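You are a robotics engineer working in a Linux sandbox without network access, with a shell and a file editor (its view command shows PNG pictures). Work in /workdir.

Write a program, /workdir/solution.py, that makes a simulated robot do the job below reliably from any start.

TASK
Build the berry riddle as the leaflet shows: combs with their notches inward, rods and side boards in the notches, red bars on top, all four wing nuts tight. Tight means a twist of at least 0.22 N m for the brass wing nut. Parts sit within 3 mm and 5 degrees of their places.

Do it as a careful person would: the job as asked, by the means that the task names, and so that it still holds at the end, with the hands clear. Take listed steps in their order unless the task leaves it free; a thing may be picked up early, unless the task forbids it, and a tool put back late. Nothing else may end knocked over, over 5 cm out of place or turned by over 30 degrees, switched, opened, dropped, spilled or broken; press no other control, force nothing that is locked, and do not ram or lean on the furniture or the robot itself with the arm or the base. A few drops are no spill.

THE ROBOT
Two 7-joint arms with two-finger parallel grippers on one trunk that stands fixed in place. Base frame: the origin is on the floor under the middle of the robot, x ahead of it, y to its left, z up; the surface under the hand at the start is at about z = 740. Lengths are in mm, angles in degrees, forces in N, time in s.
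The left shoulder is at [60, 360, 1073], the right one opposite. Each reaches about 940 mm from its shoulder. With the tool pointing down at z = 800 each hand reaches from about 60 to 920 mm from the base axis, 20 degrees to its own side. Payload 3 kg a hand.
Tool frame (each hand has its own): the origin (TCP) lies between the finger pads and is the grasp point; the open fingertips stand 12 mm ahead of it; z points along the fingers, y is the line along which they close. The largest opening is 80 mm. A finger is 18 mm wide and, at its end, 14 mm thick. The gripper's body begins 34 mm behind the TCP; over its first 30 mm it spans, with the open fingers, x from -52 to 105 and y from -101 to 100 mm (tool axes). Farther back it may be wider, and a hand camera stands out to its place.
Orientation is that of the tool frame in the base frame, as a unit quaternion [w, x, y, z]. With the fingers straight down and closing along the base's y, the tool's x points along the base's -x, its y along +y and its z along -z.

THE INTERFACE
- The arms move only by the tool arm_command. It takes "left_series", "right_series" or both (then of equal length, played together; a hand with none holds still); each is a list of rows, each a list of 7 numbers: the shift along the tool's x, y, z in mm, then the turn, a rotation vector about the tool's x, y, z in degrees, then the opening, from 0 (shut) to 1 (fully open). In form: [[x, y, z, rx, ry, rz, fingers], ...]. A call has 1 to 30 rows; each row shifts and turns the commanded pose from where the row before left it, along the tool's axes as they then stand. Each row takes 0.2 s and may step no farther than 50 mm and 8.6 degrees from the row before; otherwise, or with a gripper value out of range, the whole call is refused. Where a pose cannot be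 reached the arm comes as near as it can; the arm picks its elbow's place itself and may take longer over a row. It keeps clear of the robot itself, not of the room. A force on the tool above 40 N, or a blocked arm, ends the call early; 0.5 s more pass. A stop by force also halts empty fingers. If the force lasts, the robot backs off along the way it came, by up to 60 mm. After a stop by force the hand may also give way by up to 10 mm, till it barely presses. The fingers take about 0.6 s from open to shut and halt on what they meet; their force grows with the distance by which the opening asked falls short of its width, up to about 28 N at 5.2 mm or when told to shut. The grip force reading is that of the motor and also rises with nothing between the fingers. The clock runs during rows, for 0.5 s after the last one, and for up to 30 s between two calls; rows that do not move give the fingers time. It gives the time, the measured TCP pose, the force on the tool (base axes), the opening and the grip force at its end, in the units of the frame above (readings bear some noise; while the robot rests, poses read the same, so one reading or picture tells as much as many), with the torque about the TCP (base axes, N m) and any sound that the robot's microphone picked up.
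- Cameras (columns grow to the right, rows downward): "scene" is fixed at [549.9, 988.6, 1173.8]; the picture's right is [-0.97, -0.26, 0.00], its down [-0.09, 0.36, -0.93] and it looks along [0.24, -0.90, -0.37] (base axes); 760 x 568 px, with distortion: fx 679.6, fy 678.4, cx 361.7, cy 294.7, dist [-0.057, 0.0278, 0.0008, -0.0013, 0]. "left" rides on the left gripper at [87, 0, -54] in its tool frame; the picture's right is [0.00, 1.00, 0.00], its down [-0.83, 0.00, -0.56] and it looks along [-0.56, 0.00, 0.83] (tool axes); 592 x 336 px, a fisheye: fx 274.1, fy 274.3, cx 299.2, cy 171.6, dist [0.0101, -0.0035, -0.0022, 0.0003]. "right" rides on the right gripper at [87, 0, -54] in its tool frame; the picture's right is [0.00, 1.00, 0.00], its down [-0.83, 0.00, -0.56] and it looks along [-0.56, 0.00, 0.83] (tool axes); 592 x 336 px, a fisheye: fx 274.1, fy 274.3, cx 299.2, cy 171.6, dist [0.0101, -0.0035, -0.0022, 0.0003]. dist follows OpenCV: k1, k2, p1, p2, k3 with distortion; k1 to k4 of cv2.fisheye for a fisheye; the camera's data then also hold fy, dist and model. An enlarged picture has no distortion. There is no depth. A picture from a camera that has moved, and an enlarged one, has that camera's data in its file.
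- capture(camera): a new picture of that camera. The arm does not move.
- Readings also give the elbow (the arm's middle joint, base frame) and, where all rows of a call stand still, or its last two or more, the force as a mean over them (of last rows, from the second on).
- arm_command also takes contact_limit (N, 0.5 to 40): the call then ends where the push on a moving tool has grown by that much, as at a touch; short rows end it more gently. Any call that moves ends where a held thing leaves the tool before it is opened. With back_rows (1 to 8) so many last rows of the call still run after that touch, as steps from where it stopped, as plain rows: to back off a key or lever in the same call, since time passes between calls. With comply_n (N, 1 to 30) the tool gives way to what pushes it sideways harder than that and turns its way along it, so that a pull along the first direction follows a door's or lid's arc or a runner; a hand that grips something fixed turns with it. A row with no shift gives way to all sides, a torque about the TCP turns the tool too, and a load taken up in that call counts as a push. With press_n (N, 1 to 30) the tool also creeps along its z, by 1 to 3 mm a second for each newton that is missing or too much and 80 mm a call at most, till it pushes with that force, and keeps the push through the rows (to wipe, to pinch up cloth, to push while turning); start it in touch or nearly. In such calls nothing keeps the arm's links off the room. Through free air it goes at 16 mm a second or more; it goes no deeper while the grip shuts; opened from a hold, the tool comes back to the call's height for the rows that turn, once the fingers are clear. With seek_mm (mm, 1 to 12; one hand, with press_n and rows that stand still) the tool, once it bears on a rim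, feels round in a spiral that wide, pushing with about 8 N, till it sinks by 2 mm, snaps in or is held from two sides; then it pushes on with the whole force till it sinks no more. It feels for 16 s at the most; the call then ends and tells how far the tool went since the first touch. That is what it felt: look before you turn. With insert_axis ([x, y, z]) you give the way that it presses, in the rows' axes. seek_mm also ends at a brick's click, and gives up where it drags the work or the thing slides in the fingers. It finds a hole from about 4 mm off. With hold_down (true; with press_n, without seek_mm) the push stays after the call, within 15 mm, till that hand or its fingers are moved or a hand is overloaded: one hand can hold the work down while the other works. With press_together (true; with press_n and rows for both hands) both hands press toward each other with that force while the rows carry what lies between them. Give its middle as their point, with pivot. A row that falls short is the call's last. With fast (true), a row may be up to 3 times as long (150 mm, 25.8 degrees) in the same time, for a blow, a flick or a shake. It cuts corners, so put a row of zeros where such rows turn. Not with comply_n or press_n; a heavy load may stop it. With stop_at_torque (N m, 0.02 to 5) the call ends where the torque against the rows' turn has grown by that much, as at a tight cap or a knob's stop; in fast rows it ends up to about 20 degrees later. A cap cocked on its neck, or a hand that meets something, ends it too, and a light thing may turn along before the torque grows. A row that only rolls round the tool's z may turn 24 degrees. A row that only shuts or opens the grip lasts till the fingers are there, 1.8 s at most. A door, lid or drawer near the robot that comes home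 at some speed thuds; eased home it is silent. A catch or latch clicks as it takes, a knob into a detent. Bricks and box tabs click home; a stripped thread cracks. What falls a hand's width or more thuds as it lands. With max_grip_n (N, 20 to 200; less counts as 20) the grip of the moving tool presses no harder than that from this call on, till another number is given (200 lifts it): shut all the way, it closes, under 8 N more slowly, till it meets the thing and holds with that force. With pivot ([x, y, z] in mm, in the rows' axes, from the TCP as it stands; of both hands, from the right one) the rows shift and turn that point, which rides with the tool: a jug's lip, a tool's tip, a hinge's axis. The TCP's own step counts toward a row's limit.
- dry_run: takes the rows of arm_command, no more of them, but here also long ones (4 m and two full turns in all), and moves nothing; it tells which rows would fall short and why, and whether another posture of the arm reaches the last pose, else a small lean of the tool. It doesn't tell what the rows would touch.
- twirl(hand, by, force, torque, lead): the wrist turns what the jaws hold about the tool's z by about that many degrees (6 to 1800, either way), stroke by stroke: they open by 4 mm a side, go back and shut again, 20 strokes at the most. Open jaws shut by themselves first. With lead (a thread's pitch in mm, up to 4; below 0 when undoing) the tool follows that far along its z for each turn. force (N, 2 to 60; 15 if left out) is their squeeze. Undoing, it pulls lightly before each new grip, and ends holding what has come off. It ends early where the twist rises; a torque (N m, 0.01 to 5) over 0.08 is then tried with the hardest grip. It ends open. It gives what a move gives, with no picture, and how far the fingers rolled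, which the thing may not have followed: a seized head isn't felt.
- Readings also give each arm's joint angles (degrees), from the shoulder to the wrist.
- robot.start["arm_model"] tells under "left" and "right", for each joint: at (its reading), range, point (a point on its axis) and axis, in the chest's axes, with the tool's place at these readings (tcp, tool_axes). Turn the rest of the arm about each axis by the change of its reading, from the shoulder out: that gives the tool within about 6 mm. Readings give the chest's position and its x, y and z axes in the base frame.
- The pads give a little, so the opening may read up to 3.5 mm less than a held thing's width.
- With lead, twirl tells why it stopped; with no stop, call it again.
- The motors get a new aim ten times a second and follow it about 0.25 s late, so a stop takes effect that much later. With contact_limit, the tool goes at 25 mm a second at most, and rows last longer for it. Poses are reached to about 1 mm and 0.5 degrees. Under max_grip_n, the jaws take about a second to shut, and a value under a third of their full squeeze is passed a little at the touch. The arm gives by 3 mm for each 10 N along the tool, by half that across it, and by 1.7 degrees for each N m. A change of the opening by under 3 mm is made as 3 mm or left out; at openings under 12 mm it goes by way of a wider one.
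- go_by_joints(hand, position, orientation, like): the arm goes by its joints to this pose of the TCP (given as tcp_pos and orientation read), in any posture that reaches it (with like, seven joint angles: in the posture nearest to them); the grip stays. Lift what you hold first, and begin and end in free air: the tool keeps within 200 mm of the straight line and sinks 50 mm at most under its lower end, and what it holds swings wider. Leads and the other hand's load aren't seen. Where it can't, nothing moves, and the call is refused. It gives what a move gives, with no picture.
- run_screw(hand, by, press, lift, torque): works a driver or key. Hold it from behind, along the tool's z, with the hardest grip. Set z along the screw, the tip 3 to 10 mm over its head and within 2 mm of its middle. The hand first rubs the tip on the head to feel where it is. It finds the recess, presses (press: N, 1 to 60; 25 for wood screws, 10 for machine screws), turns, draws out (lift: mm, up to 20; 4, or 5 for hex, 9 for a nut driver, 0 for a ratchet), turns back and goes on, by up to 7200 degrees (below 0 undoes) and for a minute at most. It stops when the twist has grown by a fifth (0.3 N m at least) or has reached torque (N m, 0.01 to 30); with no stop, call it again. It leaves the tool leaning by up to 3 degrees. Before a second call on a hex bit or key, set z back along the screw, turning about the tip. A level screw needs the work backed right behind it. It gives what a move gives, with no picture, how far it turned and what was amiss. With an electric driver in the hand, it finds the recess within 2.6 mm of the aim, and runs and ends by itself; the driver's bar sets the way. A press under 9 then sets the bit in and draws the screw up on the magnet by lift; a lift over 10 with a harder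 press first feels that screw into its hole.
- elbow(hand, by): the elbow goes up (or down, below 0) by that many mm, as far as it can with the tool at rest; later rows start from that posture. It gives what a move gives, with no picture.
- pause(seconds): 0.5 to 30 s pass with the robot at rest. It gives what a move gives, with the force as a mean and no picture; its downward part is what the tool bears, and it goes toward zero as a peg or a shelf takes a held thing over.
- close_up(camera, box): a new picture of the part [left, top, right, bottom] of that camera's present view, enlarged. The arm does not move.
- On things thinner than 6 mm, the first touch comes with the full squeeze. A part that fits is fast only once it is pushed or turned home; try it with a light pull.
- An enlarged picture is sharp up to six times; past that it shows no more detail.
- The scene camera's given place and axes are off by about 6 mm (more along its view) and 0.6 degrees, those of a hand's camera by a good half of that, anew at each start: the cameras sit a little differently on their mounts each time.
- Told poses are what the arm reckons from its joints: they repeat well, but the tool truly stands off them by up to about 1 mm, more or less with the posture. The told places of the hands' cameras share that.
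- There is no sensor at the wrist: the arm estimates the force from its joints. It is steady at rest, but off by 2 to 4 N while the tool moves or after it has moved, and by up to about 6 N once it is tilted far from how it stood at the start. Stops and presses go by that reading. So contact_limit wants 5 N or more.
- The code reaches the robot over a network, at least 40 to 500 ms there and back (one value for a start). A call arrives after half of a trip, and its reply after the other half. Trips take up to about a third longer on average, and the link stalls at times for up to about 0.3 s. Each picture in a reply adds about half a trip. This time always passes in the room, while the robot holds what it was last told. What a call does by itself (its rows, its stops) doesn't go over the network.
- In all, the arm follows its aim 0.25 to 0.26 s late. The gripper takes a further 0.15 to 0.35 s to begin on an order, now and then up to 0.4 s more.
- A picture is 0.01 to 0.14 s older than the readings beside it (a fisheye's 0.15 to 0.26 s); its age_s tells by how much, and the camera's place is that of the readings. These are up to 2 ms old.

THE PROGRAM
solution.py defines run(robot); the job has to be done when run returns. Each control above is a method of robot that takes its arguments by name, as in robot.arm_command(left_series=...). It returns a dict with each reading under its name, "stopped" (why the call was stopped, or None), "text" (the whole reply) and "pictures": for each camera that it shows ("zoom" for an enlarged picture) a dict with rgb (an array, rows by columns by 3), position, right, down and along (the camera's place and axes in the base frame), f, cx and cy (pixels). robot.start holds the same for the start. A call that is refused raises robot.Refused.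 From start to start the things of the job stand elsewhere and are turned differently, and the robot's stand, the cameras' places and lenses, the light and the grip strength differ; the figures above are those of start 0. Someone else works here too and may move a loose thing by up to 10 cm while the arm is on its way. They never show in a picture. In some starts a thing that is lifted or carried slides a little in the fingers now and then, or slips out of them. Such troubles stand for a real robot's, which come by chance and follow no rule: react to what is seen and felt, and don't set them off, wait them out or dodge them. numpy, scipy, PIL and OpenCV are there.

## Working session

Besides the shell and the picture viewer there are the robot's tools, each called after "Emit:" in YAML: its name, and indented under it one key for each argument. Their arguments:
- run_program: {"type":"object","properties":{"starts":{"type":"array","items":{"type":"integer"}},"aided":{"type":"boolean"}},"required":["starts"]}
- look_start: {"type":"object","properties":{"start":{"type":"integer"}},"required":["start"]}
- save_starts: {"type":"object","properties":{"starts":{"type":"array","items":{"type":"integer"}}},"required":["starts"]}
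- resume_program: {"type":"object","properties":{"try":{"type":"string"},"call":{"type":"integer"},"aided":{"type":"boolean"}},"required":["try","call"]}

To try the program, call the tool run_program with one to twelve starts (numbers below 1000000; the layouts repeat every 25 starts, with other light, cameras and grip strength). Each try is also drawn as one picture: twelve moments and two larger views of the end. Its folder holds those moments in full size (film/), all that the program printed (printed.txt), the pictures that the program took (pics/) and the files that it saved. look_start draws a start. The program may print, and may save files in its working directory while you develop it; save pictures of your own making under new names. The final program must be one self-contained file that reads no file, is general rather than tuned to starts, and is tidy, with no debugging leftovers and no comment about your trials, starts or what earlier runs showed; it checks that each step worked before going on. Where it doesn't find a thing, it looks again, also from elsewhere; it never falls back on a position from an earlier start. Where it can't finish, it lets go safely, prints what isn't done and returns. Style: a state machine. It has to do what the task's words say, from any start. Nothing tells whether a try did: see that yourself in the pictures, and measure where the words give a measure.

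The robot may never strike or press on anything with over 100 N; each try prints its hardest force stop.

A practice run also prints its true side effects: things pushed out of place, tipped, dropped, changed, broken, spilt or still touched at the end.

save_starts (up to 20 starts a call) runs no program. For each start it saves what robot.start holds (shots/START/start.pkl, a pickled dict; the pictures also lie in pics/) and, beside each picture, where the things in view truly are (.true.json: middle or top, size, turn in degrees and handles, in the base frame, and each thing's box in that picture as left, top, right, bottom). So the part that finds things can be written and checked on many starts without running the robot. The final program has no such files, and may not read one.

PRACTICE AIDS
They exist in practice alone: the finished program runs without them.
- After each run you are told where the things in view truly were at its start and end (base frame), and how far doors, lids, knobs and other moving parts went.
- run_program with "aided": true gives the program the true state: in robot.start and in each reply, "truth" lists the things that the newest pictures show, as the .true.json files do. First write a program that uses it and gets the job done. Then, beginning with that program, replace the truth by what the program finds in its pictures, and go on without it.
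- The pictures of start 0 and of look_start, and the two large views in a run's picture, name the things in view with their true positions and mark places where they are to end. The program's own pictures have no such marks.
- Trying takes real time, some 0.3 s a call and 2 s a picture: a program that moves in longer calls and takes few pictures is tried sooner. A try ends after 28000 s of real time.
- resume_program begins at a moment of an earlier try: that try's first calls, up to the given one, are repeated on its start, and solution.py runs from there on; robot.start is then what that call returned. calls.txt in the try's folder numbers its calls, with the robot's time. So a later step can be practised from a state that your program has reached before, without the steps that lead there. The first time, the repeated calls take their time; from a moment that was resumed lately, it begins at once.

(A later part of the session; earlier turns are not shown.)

```bash
cd /workdir; cat src/70_states.py
```

```text
# ---------------------------------------------------------------- the job

class State(enum.Enum):
    CALIBRATE = enum.auto()
    SURVEY = enum.auto()
    CHOOSE = enum.auto()
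    DRAW_BASE = enum.auto()
    PICK = enum.auto()
    PARK = enum.auto()
    APPROACH = enum.auto()
    AIM = enum.auto()
    ENTER = enum.auto()
    SEAT = enum.auto()
    TIGHTEN = enum.auto()
    CHECK = enum.auto()
    INSPECT = enum.auto()
    RECOVER = enum.auto()
    FINISH = enum.auto()


COUNT = {COMB: 2, ROD: 7, BOARD: 2, BAR: 2, NUT: 4}
LOOK_Z = TABLE_Z + 185
MOST_SETBACKS = 25
GOOD_FIT = 0.5

# How far a part may lie from where it is thought to be: along its x, y, z and about them.
ON_TABLE = {BASE: [8, 8, 1, 0.2, 0.2, 2], COMB: [8, 5, 1, 0.3, 0.3, 2], BAR: [8, 5, 1, 0.3, 0.3, 2],
            BOARD: [14, 5, 1, 0.5, 0.3, 2], ROD: [16, 5, 5, 0, 2, 2], NUT: [5, 5, 1, 1, 1, 20]}
IN_HAND = {COMB: [8, 1, 5, 1, 5, 0.5], BAR: [8, 1, 5, 1, 5, 0.5], BOARD: [8, 0.6, 5, 1, 5, 0.4],
           ROD: [8, 0.6, 5, 0, 5, 0.4], NUT: [2.5, 0.6, 3, 2, 10, 15]}


def ends(part):
    reach = part.shape.boxes[:, 1, 0].max()
    return apply(part.pose, [[-reach, 0, 0], [reach, 0, 0]])


class Job:
    def __init__(self, robot):
        readings, corrections = dict(robot.start), {"left": np.eye(4), "right": np.eye(4)}
        self.arms = [Arm(robot, name, readings, corrections) for name in corrections]
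        self.bench = Bench(self.arms)
        self.uncalibrated = list(self.arms)
        self.move = None        # the move under way
        self.held = None        # the carried part in the tool's frame
        self.attempts = 0       # at the present seat
        self.setbacks = 0
        self.surveys = 0        # since the last part was built in
        self.parkings = 0

    def step(self, state):
        try:
            return getattr(self, state.name.lower())()
        except (Setback, self.arms[0].robot.Refused) as setback:
            print(f"{state.name}: {setback}")
            self.setbacks += 1
            return State.RECOVER if self.setbacks <= MOST_SETBACKS else State.FINISH

    # ------------------------------------------------------------ helpers

    def use(self, arm):
        """Only one hand is over the table at a time."""
        for other in self.arms:
            if other is not arm and distance(other.aim, other.home) > 20:
                other.travel(other.home, rest=0)

    def refit(self, part, views, reach, sigma=None):
        found = fit(views, part.shape, part.pose, reach, sigma, self.bench.solids(part))
        if found.support < GOOD_FIT or found.points < 20:
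            raise Setback(f"the {part.shape.name} is not where it was")
        if part is self.bench.base:
            self.bench.set_base(found.pose)
        part.pose = upright(part.shape, found.pose)

    def refit_riddle(self, views):
        """The base, and the combs, which have some play on it."""
        self.refit(self.bench.base, views, ON_TABLE[BASE])
        for seat in self.bench.seats:
            if seat.part and seat.shape is COMB:
                comb = seat.part
                found = refine(views, COMB, comb.pose, comb.pose, [0.7, 0.7, 0.2, 0.1, 0.05, 0.3], self.bench.solids(comb))
                if found.support > GOOD_FIT:
                    comb.pose = found.pose

    def watch_neighbours(self, view, centre):
        """Someone may have moved one of the things that lie near."""
        for part in self.bench.loose:
            if part is not self.move.part and len(around(part.points, centre, 130)):
                share = colour_share([view], "table", (part.shape.cores, part.pose), self.bench.solids(part))
                if share is not None and share > 0.6:
                    raise Setback(f"a {part.shape.name} has been moved")

    def measure_held(self, view):
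        """Where the carried part is in the fingers."""
        part, reach = self.move.part, np.array(IN_HAND[self.move.part.shape])
        guess = view.tool @ self.held
        found = fit([view], part.shape, guess, reach)
        if found.support < 0.7:
            found = max(found, fit([view], part.shape, guess, reach * [3, 1, 3, 1, 3, 1]), key=lambda each: each.support)
        if found.support < GOOD_FIT - 0.1:
            raise Setback(f"the {part.shape.name} is not seen in the fingers")
        part.pose = upright(part.shape, found.pose)
        self.held = inverse(view.tool) @ part.pose

    def held_points(self):
        """The stretch of the carried part that the hand's camera can see."""
        points = apply(self.held, self.move.part.shape.skin)
        return apply(self.move.arm.pose, points[(points[:, 0] > -20) & (points[:, 0] < 115)])

    def riddle_points(self):
        return apply(self.bench.base.pose, corners(box(-130, 130, -96, 96, BASE_TOP, STUD_TOP - 20)))

    def seat_pose(self):
        """Where the carried part is to end. Rods and boards go by the combs, the rest by the studs."""
        seat, base = self.move.seat, self.bench.base.pose
        pose = base @ seat.place
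        if seat.shape in (ROD, BOARD):
            notches = [apply(comb.part.pose @ inverse(comb.place) @ seat.place, [np.sign(comb.place[0, 3]) * STUD_X, 0, 0])
                       for comb in self.bench.seats[:2]]
            pose = flat_pose(*np.mean(notches, axis=0), math.degrees(math.atan2(*(notches[1] - notches[0])[1::-1])))
        way = min(WAYS_ROUND[seat.shape], key=lambda way: abs(wrap(yaw_of(pose) + way - yaw_of(self.move.goal))))
        return flat_pose(*pose[:3, 3], yaw_of(pose) + way)

    def tool_for(self, goal):
        """The tool's pose that brings the carried part to a goal."""
        return goal @ inverse(self.held)

    def let_go(self):
        arm = self.move.arm
        arm.grip(arm.gap + RELEASE_GAP + 1)
        self.held = None
        arm.demand(arm.go(raised(arm.aim, 24), stride=8, rest=0))

    # ------------------------------------------------------------ looking round

    def calibrate(self):
        """Finds how a hand's camera sits, by looking at the base from several sides."""
        arm, bench = self.uncalibrated[0], self.bench
        self.use(arm)
        for x, y in ((720, 60), (700, 250), (620, -60)):
            arm.travel(tool_pose(x, y * arm.side, TABLE_Z + 290), gap=FULL_GAP)
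            views = [arm.look(corners(box(560, 1000, -230, 230, TABLE_Z, TABLE_Z)))]
            found = Survey(views).find({BASE: 1}, [])
            if found:
                break
        else:
            raise Setback("the base is not seen")
        bench.base = found[0]
        centre = shift(min(bench.base.pose[0, 3], 820), np.clip(bench.base.pose[1, 3], -30, 30), TABLE_Z)
        for x, y, z, yaw, pitch in ((-80, 80, 260, 75, 0), (-70, 60, 170, 0, 0), (-60, 110, 210, -90, 0), (-30, 110, 190, -170, 20)):
            arm.travel(centre @ tool_pose(x, y * arm.side, z, yaw * arm.side, pitch))
            views.append(arm.look(self.riddle_points()))
        fits = [fit([view], BASE, bench.base.pose, [14, 14, 7, 2, 2, 2]) for view in views]
        if min(found.support for found in fits) < GOOD_FIT:
            raise Setback("the base is not seen well from all sides")
        bench.base.pose, error = calibrate_camera(views, BASE, flat_pose(*bench.base.pose[:2, 3], TABLE_Z, yaw_of(bench.base.pose)), fits)
        if error > 1.5:
            raise Setback("the views of the base do not agree")
        self.uncalibrated.pop(0)
        return State.CALIBRATE if self.uncalibrated else State.SURVEY

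    def survey(self):
        """Looks over the whole table; each further survey in a row does so from other places."""
        bench, views = self.bench, []
        x, y, z = ((700, 0, 330), (640, 50, 290), (750, -40, 360))[self.surveys % 3]
        self.surveys += 1
        for arm in sorted(self.arms, key=lambda arm: -distance(arm.aim, arm.home)):
            self.use(arm)
            for middle in (110, 380):
                arm.travel(tool_pose(x, (middle + y) * arm.side, TABLE_Z + z), gap=FULL_GAP)
                views.append(arm.look(corners(box(540, 1000, middle - 230, middle + 230, TABLE_Z, TABLE_Z)) * [1, arm.side, 1]))
        survey = Survey(views)
        if fit(views, BASE, bench.base.pose, ON_TABLE[BASE], others=[part.solid for part in bench.built[1:]]).support < GOOD_FIT:
            for found in survey.find({BASE: 1}, []):
                bench.set_base(found.pose @ spin(z=180 * round(wrap(yaw_of(bench.base.pose) - yaw_of(found.pose)) / 180)))
        bench.loose = []
        self.refit_riddle(views)
        wanted = {shape: sum(seat.shape is shape and not seat.part for seat in bench.seats) for shape in COUNT}
        bench.loose = survey.find(wanted, bench.built)
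        bench.take_in(survey)
        return State.SURVEY if len(bench.loose) < sum(wanted.values()) and self.surveys < 2 else State.CHOOSE

    def choose(self):
        """Plans the next move."""
        bench = self.bench
        seats = bench.next_seats()
        if not seats:
            return State.INSPECT
        if bench.site is None:
            bench.choose_site()
        way = difference(bench.site, bench.base.pose)
        if np.linalg.norm(way[:2]) > (10 if len(bench.built) == 1 else 25) or abs(way[5]) > 8:
            return self.clear_way()
        self.move = bench.plan_build(seats)
        if self.move:
            return State.PICK
        due = [part for part in bench.loose if part.shape is seats[0].shape]
        neighbours = [other for part in due for other in bench.loose
                      if other not in due and box_distance(apply(inverse(part.pose), other.points), part.shape.boxes).min() < 40]
        return self.park_one([(part, seats[0]) for part in due] + [(part, None) for part in neighbours])

    def clear_way(self):
        """The far studs are out of reach where the base stands, so it is drawn nearer; what is in its way goes aside first."""
        bench = self.bench
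        bench.choose_site()
        blockers, _ = bench.in_the_way(bench.site)
        finished = bench.points(bench.built_before(NUT))
        blockers += [part for part in bench.loose if part.shape is NUT and part not in blockers and not bench.picks(part, finished)]
        if blockers:
            return self.park_one([(part, None) for part in sorted(blockers, key=lambda part: part.shape is not NUT)],
                                 bench.base_sweep(bench.site))
        self.move = bench.plan_drag()
        return State.DRAW_BASE if self.move else self.stuck("the base cannot be gripped")

    def park_one(self, choices, keep_clear=()):
        if self.parkings < 30:
            for part, seat in choices:
                for target in [seat] if seat else self.bench.seats_by_need(part):
                    self.move = self.bench.plan_park(part, target, keep_clear)
                    if self.move:
                        self.parkings += 1
                        return State.PICK
        return self.stuck(f"no way is found to fetch a {self.bench.next_seats()[0].shape.name}")

    def stuck(self, reason):
        print(reason)
        return State.SURVEY if self.surveys < 4 else State.FINISH

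    # ------------------------------------------------------------ moving things on the table

    def take_hold(self, width):
        """Looks at the part from above and from close by, and shuts the fingers on it."""
        move, arm, part = self.move, self.move.arm, self.move.part
        self.use(arm)
        tool = part.pose @ move.grasp
        arm.travel(at_height(tool, TRAVEL_Z), gap=move.gap)
        view = arm.look(np.concatenate([part.points, apply(tool, corners(box(-90, 90, -90, 90, 0, 0)))]))
        self.refit(part, [view], ON_TABLE[part.shape])
        self.watch_neighbours(view, tool)
        tool = part.pose @ move.grasp
        hover = raised(tool, part.shape.boxes[0, 1, 2] - move.grasp[2, 3] + 12.2 + 14)
        arm.demand(arm.go(at_height(tool, TRAVEL_Z), at_height(tool, max(hover[2, 3], TABLE_Z + 58)), stride=30))
        view = arm.look(around(part.points, tool @ shift(x=30), 110 if part.shape is BASE else 75), margin=25)
        self.refit(part, [view], np.array(ON_TABLE[part.shape]) / 2)
        tool = part.pose @ move.grasp
        over = at_height(tool, arm.aim[2, 3])
        arm.demand(arm.go(over))
        arm.align(over, max(0.5, (move.gap - width) / 6))
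        arm.demand(arm.sink(over[2, 3] - tool[2, 3], 4, limit=7))
        if not width - 4 < arm.grip(0) < width + 1.5:
            raise Setback(f"the fingers did not shut on the {part.shape.name}")
        return inverse(arm.pose) @ part.pose

    def draw_base(self):
        move, arm, bench = self.move, self.move.arm, self.bench
        in_hand = self.take_hold(14)
        way = [base.pose @ inverse(in_hand) for base in bench.base_sweep(bench.site)[1:]]
        arm.demand(arm.go(*way, stride=8, contact_limit=25))
        bench.set_base(arm.pose @ in_hand)
        self.let_go()
        arm.travel(at_height(arm.aim, LOOK_Z))
        self.refit_riddle([arm.look(self.riddle_points())])
        return State.SURVEY

    def pick(self):
        move, arm = self.move, self.move.arm
        self.held = self.take_hold(GRIPS[move.part.shape].width)
        arm.demand(arm.go(raised(arm.aim, 16), stride=4, rest=0))
        arm.travel(at_height(arm.aim, TRAVEL_Z))
        self.measure_held(arm.look(self.held_points()))
        self.attempts = 0
        return State.APPROACH if move.seat else State.PARK

    def park(self):
        """Sets the carried part down on the table."""
        move, arm, part = self.move, self.move.arm, self.move.part
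        arm.travel(at_height(self.tool_for(move.goal), TRAVEL_Z))
        view = arm.look(np.concatenate([self.held_points(), apply(move.goal, part.shape.skin)]))
        self.measure_held(view)
        self.watch_neighbours(view, move.goal)
        tool = self.tool_for(move.goal)
        arm.demand(arm.go(at_height(tool, TRAVEL_Z), raised(tool, 45), stride=30, rest=0))
        arm.sink(45.4, 4, limit=5)
        if arm.pose[2, 3] > tool[2, 3] + 3:
            raise Setback(f"the {part.shape.name} met something over the table")
        part.pose = move.goal
        self.let_go()
        arm.travel(at_height(arm.aim, TRAVEL_Z))
        self.refit(part, [arm.look(part.points)], ON_TABLE[part.shape])
        return State.CHOOSE

    # ------------------------------------------------------------ building in

    def beside_seat(self, tool):
        """A pose from which the camera sees past the part to the whole riddle."""
        inward = np.sign((self.bench.base.pose[:3, 3] - tool[:3, 3]) @ tool[:3, 1]) or 1
        poses = [at_height(tool @ shift(y=35 * side), LOOK_Z) for side in (inward, -inward, 0)]
        return next((pose for pose in poses if self.move.arm.slack(pose) > 3), poses[-1])

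    def approach(self):
        """Carries the part over the riddle, and measures that."""
        arm = self.move.arm
        arm.travel(self.beside_seat(self.tool_for(self.seat_pose())))
        view = arm.look(np.concatenate([self.riddle_points(), self.held_points()]))
        self.measure_held(view)
        self.refit_riddle([view])
        return State.AIM

    def aim(self):
        """Holds the part just over its seat and measures the two against each other."""
        move, arm, bench, shape = self.move, self.move.arm, self.bench, self.move.part.shape
        hover = raised(self.tool_for(self.seat_pose()), ENTRY[shape] + 5)
        arm.demand(arm.go(at_height(hover, max(arm.aim[2, 3], hover[2, 3])), hover, stride=25))
        below = [point - ENTRY[shape] * Z + side * 30 * hover[:3, 1] for point in self.held_points()[::20] for side in (-1, 1)]
        view = arm.look(np.concatenate([self.held_points(), below]))
        self.measure_held(view)
        combs = [seat.part for seat in bench.seats[:2] if seat.part]
        near = min(combs, key=lambda comb: distance(comb.pose, view.pose)) if shape in (ROD, BOARD) else bench.base
        found = refine([view], near.shape, near.pose, near.pose, [0.5, 0.5, 0.3, 0, 0, 0], bench.solids(near))
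        if found.support > GOOD_FIT:
            bench.set_base(shift(*(found.pose[:3, 3] - near.pose[:3, 3])) @ bench.base.pose)
        hover = raised(self.tool_for(self.seat_pose()), ENTRY[shape] + 3)
        arm.demand(arm.go(hover))
        arm.align(hover, *{BOARD: (0.35, 120), ROD: (0.5, 60)}.get(shape, (0.5, 0)))
        return State.ENTER

    def enter(self):
        """Lowers the part a little way into its seat, and sees whether it went in or was pushed up in the fingers."""
        move, arm, shape = self.move, self.move.arm, self.move.part.shape
        if shape is NUT:
            return State.TIGHTEN
        before, top = self.held, arm.aim
        depth = min(3 + (11 if shape in (COMB, BAR) else 7), ENTRY[shape] + 3 - move.short)
        stopped = arm.sink(depth, 2, limit=6)
        self.measure_held(arm.look(self.held_points()))
        pushed = np.abs(ends(Part(shape, self.held)) - ends(Part(shape, before))).max()
        if not stopped and pushed < 2.5:
            return State.SEAT
        self.attempts += 1
        arm.demand(arm.go(raised(top, 8), stride=5))
        if self.attempts > 5:
            raise Setback(f"the {shape.name} does not go into its seat")
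        return State.APPROACH if self.attempts % 2 == 0 else State.AIM

    def seat(self):
        """Lowers the part home. Combs and bars are set outward within their play, which leaves room for the rods and boards."""
        move, arm, shape = self.move, self.move.arm, self.move.part.shape
        goal = self.seat_pose()
        if shape in (COMB, BAR):
            if shape is COMB:
                arm.demand(arm.sink(arm.aim[2, 3] - self.tool_for(goal)[2, 3] - 2, 5, limit=10))
            outward = unit((goal[:3, 3] - self.bench.base.pose[:3, 3]) * (X + Y))
            arm.demand(arm.go(shift(*outward * (1.8 if shape is COMB else 0.9)) @ arm.aim, stride=1))
            goal = shift(*outward * 0.9) @ goal
        if not move.short:
            arm.sink(arm.aim[2, 3] - self.tool_for(goal)[2, 3] + 0.3, 3, limit=7)
        move.part.pose = goal
        self.let_go()
        return State.CHECK

    def seated(self, part, views):
        """Whether the views show a part lying home."""
        others = self.bench.solids(part)
        home = refine(views, part.shape, part.pose, part.pose, [1, 0.7, 0.3, 0.2, 0.1, 0.3], others)
        free = fit(views, part.shape, part.pose, [4, 5, 14, 2, 6, 2], others=others)
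        if home.support > max(GOOD_FIT, free.support - 0.08):
            part.pose = upright(part.shape, home.pose)
            return True
        part.pose = upright(part.shape, free.pose)
        return False

    def check(self):
        move, arm, bench = self.move, self.move.arm, self.bench
        arm.travel(self.beside_seat(arm.aim) @ shift(z=20))
        view = arm.look(self.riddle_points())
        bench.loose.remove(move.part)
        move.seat.part = move.part
        self.refit_riddle([view])
        if not self.seated(move.part, [view]):
            move.seat.part = None
            bench.loose.append(move.part)
            raise Setback(f"the {move.part.shape.name} does not lie home")
        self.surveys = 0
        return State.CHOOSE

    def tighten(self):
        return State.FINISH

    def inspect(self):
        return State.FINISH

    # ------------------------------------------------------------ setbacks and the end

    def recover(self):
        return State.FINISH

    def finish(self):
        return None


def run(robot):
    job, state = Job(robot), State.CALIBRATE
    while state:
        state = job.step(state)
```

```bash
cd /workdir; cat dev/debug.py dev/lib.py dev/show.py dev/plansim.py dev/build.sh py; cat /tmp/u.py
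```

```text
# ================================================================ dev hooks
import pickle as _pk, os as _os, time as _time, traceback as _tb
RESUME = None
np.set_printoptions(precision=2, suppress=True, linewidth=220)
_LOG = open('log.txt', 'w', buffering=1); _G = dict(calls=0, views=0, t=0.0)
_print = print
def log(*a): _print(*a, file=_LOG)
def print(*a): _print(*a); log('!!', *a)
def _p(T): return np.r_[T[:3, 3], yaw_of(T), tilt_of(T)]
class _Proxy:
    def __init__(self, r): self._r = r; self.start = r.start; self.Refused = r.Refused
    def __getattr__(self, n):
        def f(**k):
            _G['calls'] += 1; r = getattr(self._r, n)(**k); _G['t'] = r.get('time', _G['t'])
            if r.get('stopped'): log('    stop c%d' % _G['calls'], r['stopped'][:200])
            if 'ound' in r.get('text', '') and n != 'close_up':
                log('    snd c%d' % _G['calls'], [l for l in r['text'].split('\n') if 'ound' in l])
            if 'truth' in r: _G['truth'] = r['truth']
            return r
        return f
_SH = {s.name: s for s in (BASE, BAR, COMB, ROD, BOARD, NUT)}
class _P(_pk.Pickler):
    def persistent_id(self, o):
        if isinstance(o, Shape): return ('shape', o.name)
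        if isinstance(o, _Proxy): return ('robot', 0)
        if isinstance(o, type) and o.__name__ in globals() and globals()[o.__name__] is o: return ('cls', o.__name__)
    def reducer_override(self, o):
        if type(o).__name__ in globals() and globals()[type(o).__name__] is type(o) and not isinstance(o, enum.Enum) and type(o).__name__ != 'Rotation':
            return (object.__new__, (type(o),), o.__dict__)
        return NotImplemented
class _U(_pk.Unpickler):
    def persistent_load(self, i): return _SH[i[1]] if i[0] == 'shape' else _G['robot'] if i[0] == 'robot' else globals()[i[1]]
_look = Arm.look
def _look2(self, *a, **k):
    v = _look(self, *a, **k); _G['views'] += 1; v.n = _G['views']; j = _G['job']
    d = {k: x for k, x in v.__dict__.items() if k not in ('lab', 'rgb')}; d['png'] = cv2.imencode('.jpg', v.rgb, [1, 97, cv2.IMWRITE_JPEG_SAMPLING_FACTOR, cv2.IMWRITE_JPEG_SAMPLING_FACTOR_444])[1]
    d['parts'] = [(p.shape.name, p.pose) for p in j.bench.parts if p]; d['held'] = j.held; d['state'] = _G['state']
    d['part'] = j.move and j.move.part.shape.name
    _pk.dump(d, _G['vf']); _G['vf'].flush(); return v
Arm.look = _look2
def _wrap(name):
    f = globals()[name]
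    def g(views, shape, pose, *a, **k):
        _G['d'] = _G.get('d', 0) + 1
        try: r = f(views, shape, pose, *a, **k)
        finally: _G['d'] -= 1
        if not _G['d'] and not _G.get('quiet'): log('    %s v%d %s s%.2f n%d' % (name, views[0].n, shape.name, r.support, r.points), difference(pose, r.pose))
        if not _G['d'] and not _G.get('quiet'): _pk.dump((views[0].n, shape.name, r.pose), _G['vf'])
        return r
    globals()[name] = g
_wrap('fit'); _wrap('refine')
_find = Survey.find
def _find2(self, *a):
    _G['quiet'] = 1; r = _find(self, *a); _G['quiet'] = 0
    log('    found', '; '.join('%s %.0f %.0f %.0f y%.0f t%.0f' % (p.shape.name, *_p(p.pose)) for p in r)); return r
Survey.find = _find2
_align = Arm.align
def _align2(self, goal, *a):
    c = _G['calls']; e = difference(goal, self.pose); _align(self, goal, *a); log('    align', e, '->', difference(goal, self.pose), _G['calls'] - c)
Arm.align = _align2
_sink = Arm.sink
def _sink2(self, by, *a, **k):
    g = raised(self.aim, -by); r = _sink(self, by, *a, **k); log('    sink %.1f' % by, difference(g, self.pose), 'F', self.force); return r
Arm.sink = _sink2
_grip = Arm.grip
def _grip2(self, g): r = _grip(self, g); log('    grip %.1f -> %.1f' % (g, r)); return r
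Arm.grip = _grip2
def run(robot):
    _G['robot'] = _Proxy(robot); _G['vf'] = open('views.pk', 'wb'); sf = open('states.pk', 'wb'); t0 = _time.time()
    if RESUME:
        f = open(RESUME[0] + '/states.pk', 'rb'); _G['calls'] = RESUME[1]
        while True:
            c, name, blob = _pk.load(f)
            if c == RESUME[1] and (len(RESUME) < 3 or name == RESUME[2]): break
        import io, zlib; job = _U(io.BytesIO(zlib.decompress(blob))).load(); state = State[name]
        if 'patch_job' in globals(): patch_job(job)
    else: job, state = Job(_G['robot']), State.CALIBRATE
    _G['job'] = job
    while state:
        import io, zlib; b = io.BytesIO(); _P(b).dump(job); _pk.dump((_G['calls'], state.name, zlib.compress(b.getvalue(), 1)), sf); sf.flush()
        m = job.move; _G['state'] = state.name
        log('%s c%d t%.0f r%.0f' % (state.name, _G['calls'], _G['t'], _time.time() - t0), *(['%s %s at' % (m.arm.name, m.part.shape.name), _p(m.part.pose), 'to', _p(m.goal), 'grasp', inverse(m.grasp)[:3, 3], 'gap', m.gap, 'short', m.short] if state.name in ('PICK', 'DRAW_BASE') else []))
        try: state = job.step(state)
        except Exception: log(_tb.format_exc()); raise
    log('END c%d t%.0f r%.0f' % (_G['calls'], _G['t'], _time.time() - t0), job.arms[0].corrections and {k: difference(np.eye(4), v) for k, v in job.arms[0].corrections.items()})
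import sys,glob; sys.path.insert(0,'/workdir/dev')
for _f in sorted(glob.glob('/workdir/src/*.py')): exec(compile(open(_f).read(),_f,'exec'))
from v import *
np.set_printoptions(precision=2,suppress=True,linewidth=200)
def draw(view,items,others=(),scale=1,im=None):
    if im is None: im=cv2.resize(view.rgb[:,:,::-1],None,fx=scale,fy=scale,interpolation=cv2.INTER_CUBIC).copy()
    for shape,pose in items:
        s=Scan(view,shape,pose,others)
        if not len(s.points): continue
        pl,w=s.peaks(2)
        for p,a,b in zip(s.pixels,pl,w):
            q=(p+0.5)*scale-0.5
            cv2.circle(im,(int(q[0]*16),int(q[1]*16)),14,(0,255,0) if abs(a)<1.2 and b>.25 else (255,0,255),-1,cv2.LINE_AA,4)
    return im
def p6(T): return np.r_[T[:3,3],yaw_of(T),tilt_of(T)]
def rect(view,T,u0,u1,v0,v1,s=8,grid=True):
    """picture of the plane z=0 of frame T"""
    us=np.arange(u0,u1,1/s); vs=np.arange(v1,v0,-1/s); U,Vv=np.meshgrid(us,vs)
    px,_=view.project(apply(T,np.c_[U.ravel(),Vv.ravel(),0*U.ravel()]))
    im=cv2.remap(view.rgb[:,:,::-1],px.reshape(*U.shape,2).astype(np.float32),None,cv2.INTER_CUBIC)
    if grid:
        im=im.copy()
        for u in range(int(np.ceil(u0)),int(u1)):
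            x=int(round((u-u0)*s)); cv2.line(im,(x,0),(x,10 if u%5==0 else 4),(255,255,255),1)
            if u%10==0: cv2.putText(im,str(u),(x-8,22),0,.35,(0,255,255),1)
        for v in range(int(np.ceil(v0)),int(v1)):
            y=int(round((v1-v)*s)); cv2.line(im,(0,y),(10 if v%5==0 else 4,y),(255,255,255),1)
            if v%10==0: cv2.putText(im,str(v),(12,y+3),0,.35,(0,255,255),1)
    return im
def edges_along(view,T,a,b,w,thr=2.0):
    a=np.array(a,float);b=np.array(b,float);w=np.array(w,float); L=np.linalg.norm(b-a); t=np.arange(0,L,0.05)
    P=a+np.outer(t/L,b-a); P=P[:,None]+np.linspace(-1,1,15)[None,:,None]*w
    px,_=view.project(apply(T,P.reshape(-1,3))); c=sample(view.lab,px.reshape(len(t),15,2)).mean(1)
    g=np.linalg.norm(ndimage.gaussian_filter1d(c,3,axis=0,order=1),axis=1)*20
    k=np.where((g>thr)&(g>=ndimage.maximum_filter1d(g,21)))[0]; ax=np.argmax(abs(b-a))
    return ' '.join('%.2f(%d)'%(P[i,7,ax],g[i]) for i in k)
import pickle
def load_views(path):
    out,truth=pickle.load(open(path,'rb')); cor={'left':np.eye(4),'right':np.eye(4)}; V=[]
    for tag,d in out:
        v=View.__new__(View); v.__dict__.update(d); v.corrections=cor; v.tag=tag
        v.lab=cv2.cvtColor(cv2.GaussianBlur(v.rgb.astype(np.float32)/255,(0,0),0.7),cv2.COLOR_RGB2Lab); V.append(v)
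    return V,truth,cor
NAMES={'riddle base':BASE,'birch rod':ROD,'notched comb':COMB,'side board':BOARD,'clamp bar':BAR,'brass wing nut':NUT}
def true_parts(truth):
    out=[]
    for t in truth:
        if t['name'] not in NAMES: continue
        s=NAMES[t['name']]; x,y,z=t['centre']
        out.append((s,flat_pose(x,y,z if s is ROD else z-t['size'][2]/2,t['yaw']+(90 if s in(COMB,BAR) else 0))))
    return out
SH={s.name:s for s in (BASE,BAR,COMB,ROD,BOARD,NUT)}
def views(run):
    d=glob.glob(f'/workdir/runs/{run}*')[0]; f=open(d+'/views.pk','rb'); V={}
    while True:
        try: e=pickle.load(f)
        except EOFError: return V
        if isinstance(e,tuple): V[e[0]].fits.append((SH[e[1]],e[2])); continue
        v=LazyView.__new__(LazyView); v.__dict__.update(e); v.fits=[]; V[v.n]=v
class LazyView(View):
    def rgb(self): return cv2.imdecode(self.png,1)
    def lab(self): return cv2.cvtColor(cv2.GaussianBlur(self.rgb.astype(np.float32)/255,(0,0),0.7),cv2.COLOR_RGB2Lab)
def recal(V):
    cor=V[1].corrections={'left':np.eye(4),'right':np.eye(4)}
    for v in V.values(): v.corrections=cor
    for o in (1,6):
        vs=[V[i] for i in range(o,o+5)]; b=Survey(vs[:1]).find({BASE:1},[])[0]
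        F=[fit([v],BASE,b.pose,[14,14,7,2,2,2]) for v in vs]
        T,e=calibrate_camera(vs,BASE,flat_pose(*b.pose[:2,3],740,yaw_of(b.pose)),F)
        print([round(f.support,2) for f in F],p6(T),round(e,2),difference(np.eye(4),cor[vs[0].hand]))
import io,zlib,types
class _U(pickle.Unpickler):
    def persistent_load(self,i): return SH[i[1]] if i[0]=='shape' else types.SimpleNamespace(Refused=KeyError) if i[0]=='robot' else globals()[i[1]]
def job_at(run,call,name=None):
    f=open(glob.glob(f'/workdir/runs/{run}*')[0]+'/states.pk','rb')
    while True:
        c,n,b=pickle.load(f)
        if c==call and name in(None,n): return _U(io.BytesIO(zlib.decompress(b))).load()
def bench_map(B):
    im=np.dstack([B.free*120]*3).astype(np.uint8); im[cells(B.fixed)]=(0,0,255)
    for p in B.parts: im[cells(p.points)]=255
    return im[::-1,::-1]
from lib import *
V=views(sys.argv[1]); w=int(sys.argv[2]); idx=[int(a) for a in sys.argv[3:]]
mont([draw(V[i],V[i].fits) for i in idx],min(len(idx),1800//w),w,labels=[f'{i} {V[i].state}' for i in idx])
from lib import *
import json,time,types
def setup(s):
    st=pickle.load(open(f'shots/{s}/start.pkl','rb')); rb=types.SimpleNamespace(start=st)
    cor={'left':np.eye(4),'right':np.eye(4)}; arms=[Arm(rb,n,dict(st),cor) for n in cor]
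    seen={}
    for f in glob.glob(f'shots/{s}/pics/*.true.json'):
        d=json.load(open(f)); d=d['things'] if isinstance(d,dict) else d
        for t in d: seen[(t['name'],*t['centre'])]=t
    P=[Part(*p) for p in true_parts(seen.values())]
    B=Bench(arms); B.base=[p for p in P if p.shape is BASE][0]; B.loose=[p for p in P if p.shape is not BASE]
    x,y=GRID[...,0],GRID[...,1]; rails=((abs(x-700)<8)|(abs(x-840)<8))&(y>160)&(y<450)
    B.free=(x>560)&(x<960)&(abs(y)<640)&~rails; B.fixed=GRID[rails]+16*Z
    return B
def desc(m): return '%s:%s o%.0f p%.0f g%.0f c%.0f'%(m.part.shape.name,m.arm.name[0],(inverse(m.grasp)[0,3]),np.degrees(np.arcsin(m.grasp[2,0])),m.gap-GRIPS[m.part.shape].width,m.cost)
def sim(s):
    B=setup(s); t=time.time(); out=[f'{s} n{len(B.loose)}']; B.choose_site(); out.append('y%.0f'%B.site[1,3])
    for _ in range(9):
        blk,rack=B.in_the_way(B.site)
        blk+=[p for p in B.loose if p.shape is NUT and p not in blk and not B.picks(p,B.points(B.built_before(NUT)))]
        if not blk: break
        for p in sorted(blk,key=lambda p:p.shape is not NUT):
            m=B.plan_park(p,B.seats_by_need(p)[0],B.base_sweep(B.site))
            if m: break
        if not m: out.append('NOPARK '+str([p.shape.name for p in blk])); break
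        p.pose=m.goal; out.append('park %s %s (%.0f,%.0f,%.0f)'%(p.shape.name,m.arm.name[0],*m.goal[:2,3],yaw_of(m.goal)))
    m=B.plan_drag(); out.append('drag c%.0f'%m.cost if m else 'NODRAG'); B.set_base(B.site)
    for _ in range(25):
        seats=B.next_seats()
        if not seats: break
        have=[p for p in B.loose if p.shape is seats[0].shape]
        if not have: seats[0].part=Part(seats[0].shape,B.base.pose@seats[0].place); continue
        m=B.plan_build(seats[:1] if seats[0].shape is ROD else seats)
        if m:
            m.seat.part=m.part; m.part.pose=m.goal; B.loose.remove(m.part)
            if m.cost-3*m.short>30: out.append(desc(m))
            continue
        for p in have:
            m=B.plan_park(p,seats[0])
            if m: break
        if not m: out.append('STUCK '+seats[0].shape.name); break
        p.pose=m.goal; out.append('relay %s %s (%.0f,%.0f,%.0f)'%(p.shape.name,m.arm.name[0],*m.goal[:2,3],yaw_of(m.goal)))
    return '; '.join(out)+' t%.0f'%(time.time()-t)
if __name__=='__main__':
    for s in (map(int,sys.argv[1:]) if sys.argv[1:] else range(25)): print(sim(s).replace('park ','').replace('board','bd'),flush=True)
#!/bin/bash
# build.sh [extra files] : solution.py = src/* + extras
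cd /workdir; cat src/*.py "$@" > solution.py; python3 -m py_compile solution.py && wc -l solution.py
#!/bin/bash
PYTHONPATH=/workdir/dev:$PYTHONPATH exec python3 "$@"
from lib import *
V=views('013'); recal(V)
for i in (15,16,19,20,21,41,42,48,49,55,56,85,86,89,90,91):
    v=V[i]; sh=SH[v.part]; P=[(SH[n],T) for n,T in v.parts]; k=min([k for k in range(len(P)) if P[k][0] is sh],key=lambda k:np.linalg.norm(P[k][1][:2,3]-v.tool[:2,3]))
    f=fit([v],sh,P[k][1],[10,5,5,1*(sh is not ROD),2,2],others=[(s.boxes,T) for j,(s,T) in enumerate(P) if j!=k]); print(i,sh.name,'%.2f'%f.support,f.points,p6(f.pose),end=' | ' if i%2 else '\n')
print()
nominal=inverse(tool_pose(-38,0,8.5))
for i,v in V.items():
    if v.part=='rod' and v.held is not None:
        n=nominal if v.held[0,0]*nominal[0,0]>0 else nominal@spin(z=180)
        f=fit([v],ROD,v.tool@n,IN_HAND[ROD]); H=inverse(v.tool)@f.pose; e=apply(H,[[123.5,0,0],[-123.5,0,0]]); e=e[np.argsort(-e[:,0])]
        print(i,v.state[:3],'%.2f'%f.support,f.points,e[0],'far',e[1,1:],end=' | ' if i%2 else '\n')
```

View /workdir/start0/pics/000_scene.png

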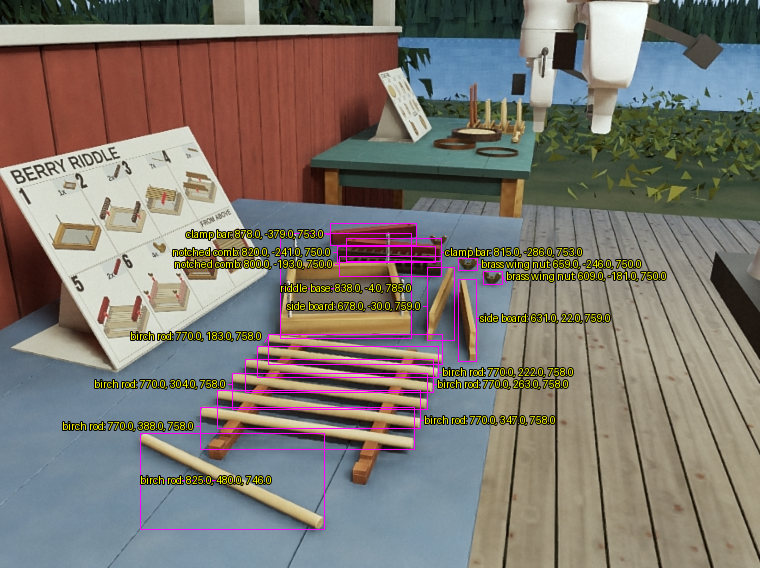

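```bash
cd /workdir; ls runs/013_start3; sed -n 60,215p runs/013_start3/log.txt | cut -c1-190
```

```text
calls.txt
film
film.png
log.txt
pics
printed.txt
solution.py
states.pk
views.pk
!! no way is found to fetch a comb
SURVEY c88 t222 r195
    fit v30 base s0.82 n1553 [-0.04 -0.15  0.36  0.06  0.19  0.02]
    fit v30 base s0.82 n1553 [-0.04 -0.15  0.36  0.06  0.19  0.02]
    found bar 829 -396 740 y7 t0; bar 890 -309 740 y2 t0; comb 843 -184 740 y1 t0; comb 844 -234 740 y177 t0; rod 751 464 747 y7 t1; rod 769 388 757 y-0 t0; board 590 -365 740 y90 t0; rod 76
CHOOSE c97 t262 r223
DRAW_BASE c97 t262 r224 left base at [867.73   8.09 740.04  84.48   0.13] to [677.   0. 740.  90.   0.] grasp [10.78 89.   26.02] gap 28 short 0.0
    fit v34 base s0.92 n462 [ 0.13 -0.04  1.57  0.04 -0.12 -0.35]
    fit v35 base s0.95 n252 [0.28 0.06 0.03 0.03 0.01 0.01]
    align [-0.48 -0.35  0.86 -0.16  0.01  0.07] -> [-0.48 -0.35  0.86 -0.16  0.01  0.07] 0
    sink 29.3 [ 0.02 -0.1   0.56 -0.16  0.01  0.07] F [1.1 0.6 1.7]
    grip 0.0 -> 13.9
    grip 22.9 -> 22.9
    fit v36 base s0.90 n520 [-0.01  0.08 -1.53 -0.1   0.01 -0.22]
SURVEY c109 t304 r240
    fit v37 base s0.76 n859 [-0.21 -0.9  -1.82  0.04 -0.03  0.38]
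    fit v37 base s0.76 n859 [-0.21 -0.9  -1.82  0.04 -0.03  0.38]
    found bar 891 -310 740 y2 t0; bar 829 -396 740 y7 t0; comb 844 -234 740 y177 t0; comb 843 -184 740 y1 t0; rod 752 464 747 y8 t1; rod 769 222 758 y-0 t0; rod 770 388 758 y-0 t0; rod 775 2
CHOOSE c118 t320 r258
PICK c118 t320 r259 right comb at [ 843.49 -184.39  740.      0.8     0.  ] to [ 678.79 -116.73  769.1     0.14    0.1 ] grasp [-34.   0.  15.] gap 30 short 0
    fit v41 comb s0.99 n379 [ 1.34  0.35 -1.89 -0.07 -0.14  0.05]
    fit v42 comb s0.99 n286 [ 0.23  0.04  0.58  0.01 -0.16 -0.03]
    align [-0.1  -1.15  0.8   0.28  0.42  0.14] -> [-0.22 -0.06 -0.6   0.28  0.3   0.14] 1
    sink 44.5 [-0.69 -0.99  0.26  0.28  0.3   0.24] F [-0.1 -0.1  1.5]
    grip 0.0 -> 23.6
    fit v43 comb s0.75 n142 [ 0.28 -0.05  0.38 -0.09  0.19  0.23]
APPROACH c129 t347 r270
    fit v44 comb s0.98 n180 [ 0.41  0.07  0.08  0.03 -0.35 -0.06]
    fit v44 base s0.95 n344 [ 0.13 -0.67  0.66 -0.08 -0.11  0.07]
AIM c131 t350 r273
    fit v45 comb s0.84 n171 [-0.31 -0.1  -0.1  -0.02  0.27 -0.02]
    refine v45 base s0.95 n119 [-0.06  0.16 -0.25 -0.   -0.    0.  ]
    align [ 0.1   0.14  0.15 -0.21 -0.08  0.26] -> [ 0.1   0.14  0.15 -0.21 -0.08  0.26] 0
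ENTER c134 t354 r277
    sink 14.0 [ 0.   -0.15  0.55 -0.21  0.03  0.26] F [ 0.7 -0.4  0.6]
    fit v46 comb s0.79 n152 [-0.03 -0.01  0.02  0.02  0.03 -0.01]
SEAT c136 t357 r279
    sink 47.0 [-0.5  -0.05  0.42 -0.21 -0.08  0.26] F [0.  0.9 0.5]
    sink 2.3 [ 0.01  0.94 -1.39 -0.21 -0.31 -0.08] F [0.3 3.3 3.2]
    grip 32.6 -> 32.5
CHECK c141 t367 r285
    fit v47 base s0.91 n375 [-0.64  0.14  0.48 -0.05 -0.04 -0.04]
    refine v47 comb s0.93 n164 [ 0.44  0.28 -0.   -0.01  0.    0.08]
    refine v47 comb s0.92 n162 [ 0.05  0.08  0.   -0.01 -0.    0.05]
    fit v47 comb s0.89 n161 [-0.04  0.08  0.23 -0.36  0.03  0.03]
CHOOSE c143 t369 r287
PICK c143 t369 r287 right comb at [ 843.9  -234.49  740.    176.94    0.  ] to [ 678.45  118.62  770.68 -179.83    0.26] grasp [-34.   0.  15.] gap 36 short 0
    fit v48 comb s0.99 n375 [-0.9  -0.31 -1.47 -0.02  0.14 -0.07]
    fit v49 comb s0.95 n275 [-0.37  0.03  0.28  0.02  0.15 -0.02]
    align [ 0.12 -0.7   0.5   0.35  0.29 -0.05] -> [ 0.12 -0.7   0.5   0.35  0.29 -0.05] 0
    sink 44.4 [-0.19 -0.88 -0.06  0.35  0.29 -0.05] F [0.1 0.3 1.8]
    grip 0.0 -> 23.6
    fit v50 comb s0.83 n160 [-0.22  1.11  0.25  0.44  0.11  0.32]
APPROACH c153 t384 r296
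    fit v51 comb s0.94 n172 [-0.33  0.07  0.19  0.01  0.27 -0.09]
    fit v51 base s0.91 n250 [-0.11 -0.37  0.28  0.02 -0.03  0.02]
    refine v51 comb s0.80 n181 [-0.36 -0.44  0.01  0.01  0.    0.09]
AIM c155 t388 r299
    fit v52 comb s0.85 n172 [ 0.33  0.05 -0.19  0.04 -0.29 -0.  ]
    refine v52 base s0.72 n87 [ 0.77  0.52 -0.01 -0.    0.   -0.  ]
    align [-0.65 -0.13  0.68  0.37 -0.03  0.13] -> [-0.65 -0.13  0.68  0.37 -0.03  0.13] 0
ENTER c158 t392 r302
    sink 14.0 [-1.05 -0.33  0.57  0.37 -0.03  0.13] F [-0.3  0.   1.4]
    fit v53 comb s0.78 n150 [ 0.02 -0.03  0.03 -0.05 -0.02  0.01]
SEAT c160 t395 r305
    sink 47.0 [-0.25 -0.43  0.64  0.37 -0.03  0.13] F [0.3 0.1 1.7]
    sink 2.3 [-0.06 -0.02  0.14  0.26 -0.26  0.13] F [ 0.2 -1.9  5.3]
    grip 32.6 -> 32.5
CHECK c165 t404 r310
    fit v54 base s0.87 n314 [-1.24 -0.07  0.65  0.11  0.31  0.08]
    refine v54 comb s0.86 n202 [-0.4   1.03 -0.15  0.01 -0.01 -0.18]
    refine v54 comb s0.92 n169 [ 0.09 -1.13  0.01 -0.01  0.   -0.09]
    refine v54 comb s0.91 n166 [ 0.04 -0.13 -0.01 -0.05  0.02  0.01]
    fit v54 comb s0.95 n175 [-0.28 -0.39 -0.05 -1.42  0.54 -0.14]
CHOOSE c167 t406 r312
PICK c167 t406 r312 left rod at [769.73 387.9  757.86  -0.25   0.11] to [729.79   0.44 784.09 -89.73   0.05] grasp [-38.    0.    8.5] gap 24 short 0
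    fit v55 rod s1.00 n149 [-0.43  0.04  1.79  0.    1.16 -0.05]
    fit v56 rod s0.99 n112 [ 0.13 -0.13 -1.03 -0.   -1.14  0.01]
    align [ 1.53  0.79 -1.    0.12  0.1  -0.06] -> [ 1.53  0.79 -1.    0.12  0.1  -0.06] 0
    sink 30.8 [ 1.33  0.79 -1.19  0.12  0.1  -0.06] F [-0.3 -0.7  1.6]
    grip 0.0 -> 10.8
    fit v57 rod s0.73 n43 [-0.62  0.01 -2.86  0.    2.41 -0.04]
APPROACH c178 t424 r321
    fit v58 rod s0.93 n66 [-6.42  0.04 -1.27  0.    0.37  0.03]
    fit v58 base s0.88 n329 [ 1.38  1.08  0.15 -0.13  0.27 -0.45]
    refine v58 comb s0.82 n105 [ 0.23 -0.61 -0.12  0.02 -0.01 -0.12]
    refine v58 comb s0.96 n284 [ 0.62  0.75  0.47 -0.04 -0.01  0.04]
AIM c180 t428 r324
    fit v59 rod s0.88 n52 [-0.32  0.04 -0.1  -0.    0.    0.01]
    refine v59 comb s0.94 n119 [-0.05 -0.08  0.3   0.    0.    0.  ]
    align [ 0.89 -1.07 -0.98  0.12  0.18 -0.11] -> [-0.34 -0.37  0.38  0.12  0.18 -0.11] 1
ENTER c184 t435 r327
    sink 10.0 [ 0.03 -0.73 -1.28  0.11  0.02 -0.2 ] F [0.1 0.2 2.9]
    fit v60 rod s0.89 n49 [ 7.11 -0.05  1.9  -0.   -2.28 -0.05]
AIM c187 t440 r331
    fit v61 rod s0.84 n41 [-0.34 -0.01 -2.1  -0.    1.6   0.01]
    refine v61 comb s0.87 n139 [ 0.31  0.03 -0.02 -0.   -0.    0.  ]
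    align [ 0.34 -1.07 -0.58  0.08  0.14 -0.07] -> [ 0.64  0.03 -0.39  0.08  0.14 -0.07] 1
ENTER c191 t445 r334
    sink 10.0 [ 0.82 -0.82 -0.65  0.08  0.14 -0.13] F [-0.1  0.6  2. ]
    fit v62 rod s0.92 n47 [-1.23  0.03 -0.22 -0.    0.12  0.02]
SEAT c193 t447 r336
    sink 5.7 [ 0.41 -1.22 -0.74  0.08  0.14 -0.13] F [-0.3 -0.3  1.7]
    grip 19.8 -> 19.8
CHECK c196 t452 r338
    fit v63 base s0.91 n312 [ 0.05 -0.01 -0.97 -0.06 -0.08 -0.02]
    refine v63 comb s0.93 n117 [-0.08 -0.22 -0.12  0.02  0.    0.19]
    refine v63 comb s0.95 n338 [ 0.27  0.11  0.24 -0.03 -0.02  0.02]
    refine v63 rod s1.00 n107 [ 0.02 -0.    0.05 -0.   -0.    0.16]
    fit v63 rod s1.00 n103 [ 0.14 -0.72  3.73 -0.   -2.04 -0.23]
CHOOSE c198 t454 r339
PICK c198 t454 r340 left rod at [752.38 463.59 747.23   7.76   1.01] to [694.32   1.77 783.63 -90.2    0.29] grasp [-38.    0.    8.5] gap 24 short 0
    fit v64 rod s0.99 n143 [-0.86 -0.19 -0.17 -0.    0.02 -0.3 ]
    fit v65 rod s0.98 n107 [ 0.34  0.27 -0.69 -0.   -1.04  0.05]
    align [ 1.83  0.4  -0.5  -0.24  0.11  0.05] -> [ 1.83  0.4  -0.5  -0.24  0.11  0.05] 0
    sink 43.1 [ 1.53  0.36 -0.73 -0.24  0.11  0.05] F [-0.9 -0.3  1.1]
    grip 0.0 -> 10.8
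    fit v66 rod s0.88 n45 [-0.25  0.25 -1.03  0.    0.12 -0.08]
APPROACH c208 t471 r348
    fit v67 rod s0.86 n51 [-0.04  0.01 -0.59 -0.    0.1   0.  ]
    fit v67 base s0.91 n320 [-0.05 -0.06 -0.13 -0.25 -0.06  0.02]
    refine v67 comb s0.93 n90 [ 0.08 -0.63 -0.08  0.02  0.01  0.18]
    refine v67 comb s0.95 n304 [-0.23 -0.    0.1  -0.   -0.01 -0.02]
AIM c210 t475 r351
    fit v68 rod s0.88 n43 [-0.19 -0.01 -1.89  0.    1.19 -0.02]
    refine v68 comb s0.84 n112 [-0.22  0.32  0.46 -0.    0.   -0.  ]
    align [-0.05 -0.52 -1.06  0.14  0.08  0.2 ] -> [-0.03  0.28 -0.05  0.14  0.08  0.2 ] 3
ENTER c216 t485 r356
    sink 10.0 [ 0.07  0.33 -1.03  0.14  0.08 -0.03] F [-0.5 -0.7  1.6]
    fit v69 rod s0.90 n45 [ 0.43  0.01 -0.86  0.    0.46  0.01]
SEAT c218 t488 r358
    sink 4.8 [-0.23 -0.77 -0.82  0.14  0.08 -0.03] F [0.5 0.2 2.4]
    grip 19.8 -> 19.8
CHECK c221 t492 r360
    fit v70 base s0.87 n297 [ 0.45  0.15 -0.4  -0.18 -0.08  0.03]
    refine v70 comb s0.91 n117 [-0.14 -0.53 -0.11  0.02  0.01  0.02]
    refine v70 comb s0.93 n328 [-0.78  0.05 -0.   -0.02 -0.02 -0.07]
    refine v70 rod s1.00 n106 [ 0.85  0.47  0.04 -0.    0.   -0.21]
    fit v70 rod s1.00 n104 [ 1.    0.03  2.17  0.   -1.89 -0.61]
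CHOOSE c223 t494 r362
PICK c223 t494 r362 left rod at [769.56 346.99 757.9   -0.24   0.1 ] to [660.12   1.84 783.33 -90.14   0.6 ] grasp [-38.    0.    8.5] gap 24 short 0
    fit v71 rod s1.00 n145 [-0.4  -0.08  1.42  0.    1.   -0.03]
    fit v72 rod s0.98 n112 [ 0.22 -0.14 -0.82  0.   -1.11 -0.02]
    align [ 0.56 -0.77 -0.4   0.11  0.12 -0.07] -> [ 0.56 -0.77 -0.4   0.11  0.12 -0.07] 0
    sink 31.0 [ 0.06 -0.57 -0.41  0.11  0.12 -0.07] F [-0.3  0.3  2.4]
    grip 0.0 -> 10.8
    fit v73 rod s0.91 n48 [ 0.02 -0.54 -0.83 -0.    0.13  0.09]
APPROACH c233 t510 r369
    fit v74 rod s0.94 n59 [ 0.    0.04 -0.97  0.    0.23  0.01]
    fit v74 base s0.85 n306 [ 0.09  0.01  0.57  0.34 -0.08 -0.06]
    refine v74 comb s0.97 n100 [-0.26  0.02 -0.15  0.01 -0.01 -0.22]
    refine v74 comb s0.94 n303 [ 0.3   0.03 -0.29  0.    0.    0.06]
AIM c235 t514 r372
    fit v75 rod s0.89 n47 [-0.17 -0.01 -1.49  0.    0.84 -0.02]
    refine v75 comb s0.84 n103 [ 0.21  0.17  0.03 -0.   -0.    0.  ]
    align [ 0.16 -0.33 -0.45  0.05  0.02  0.07] -> [ 0.16 -0.33 -0.45  0.05  0.02  0.07] 0
```

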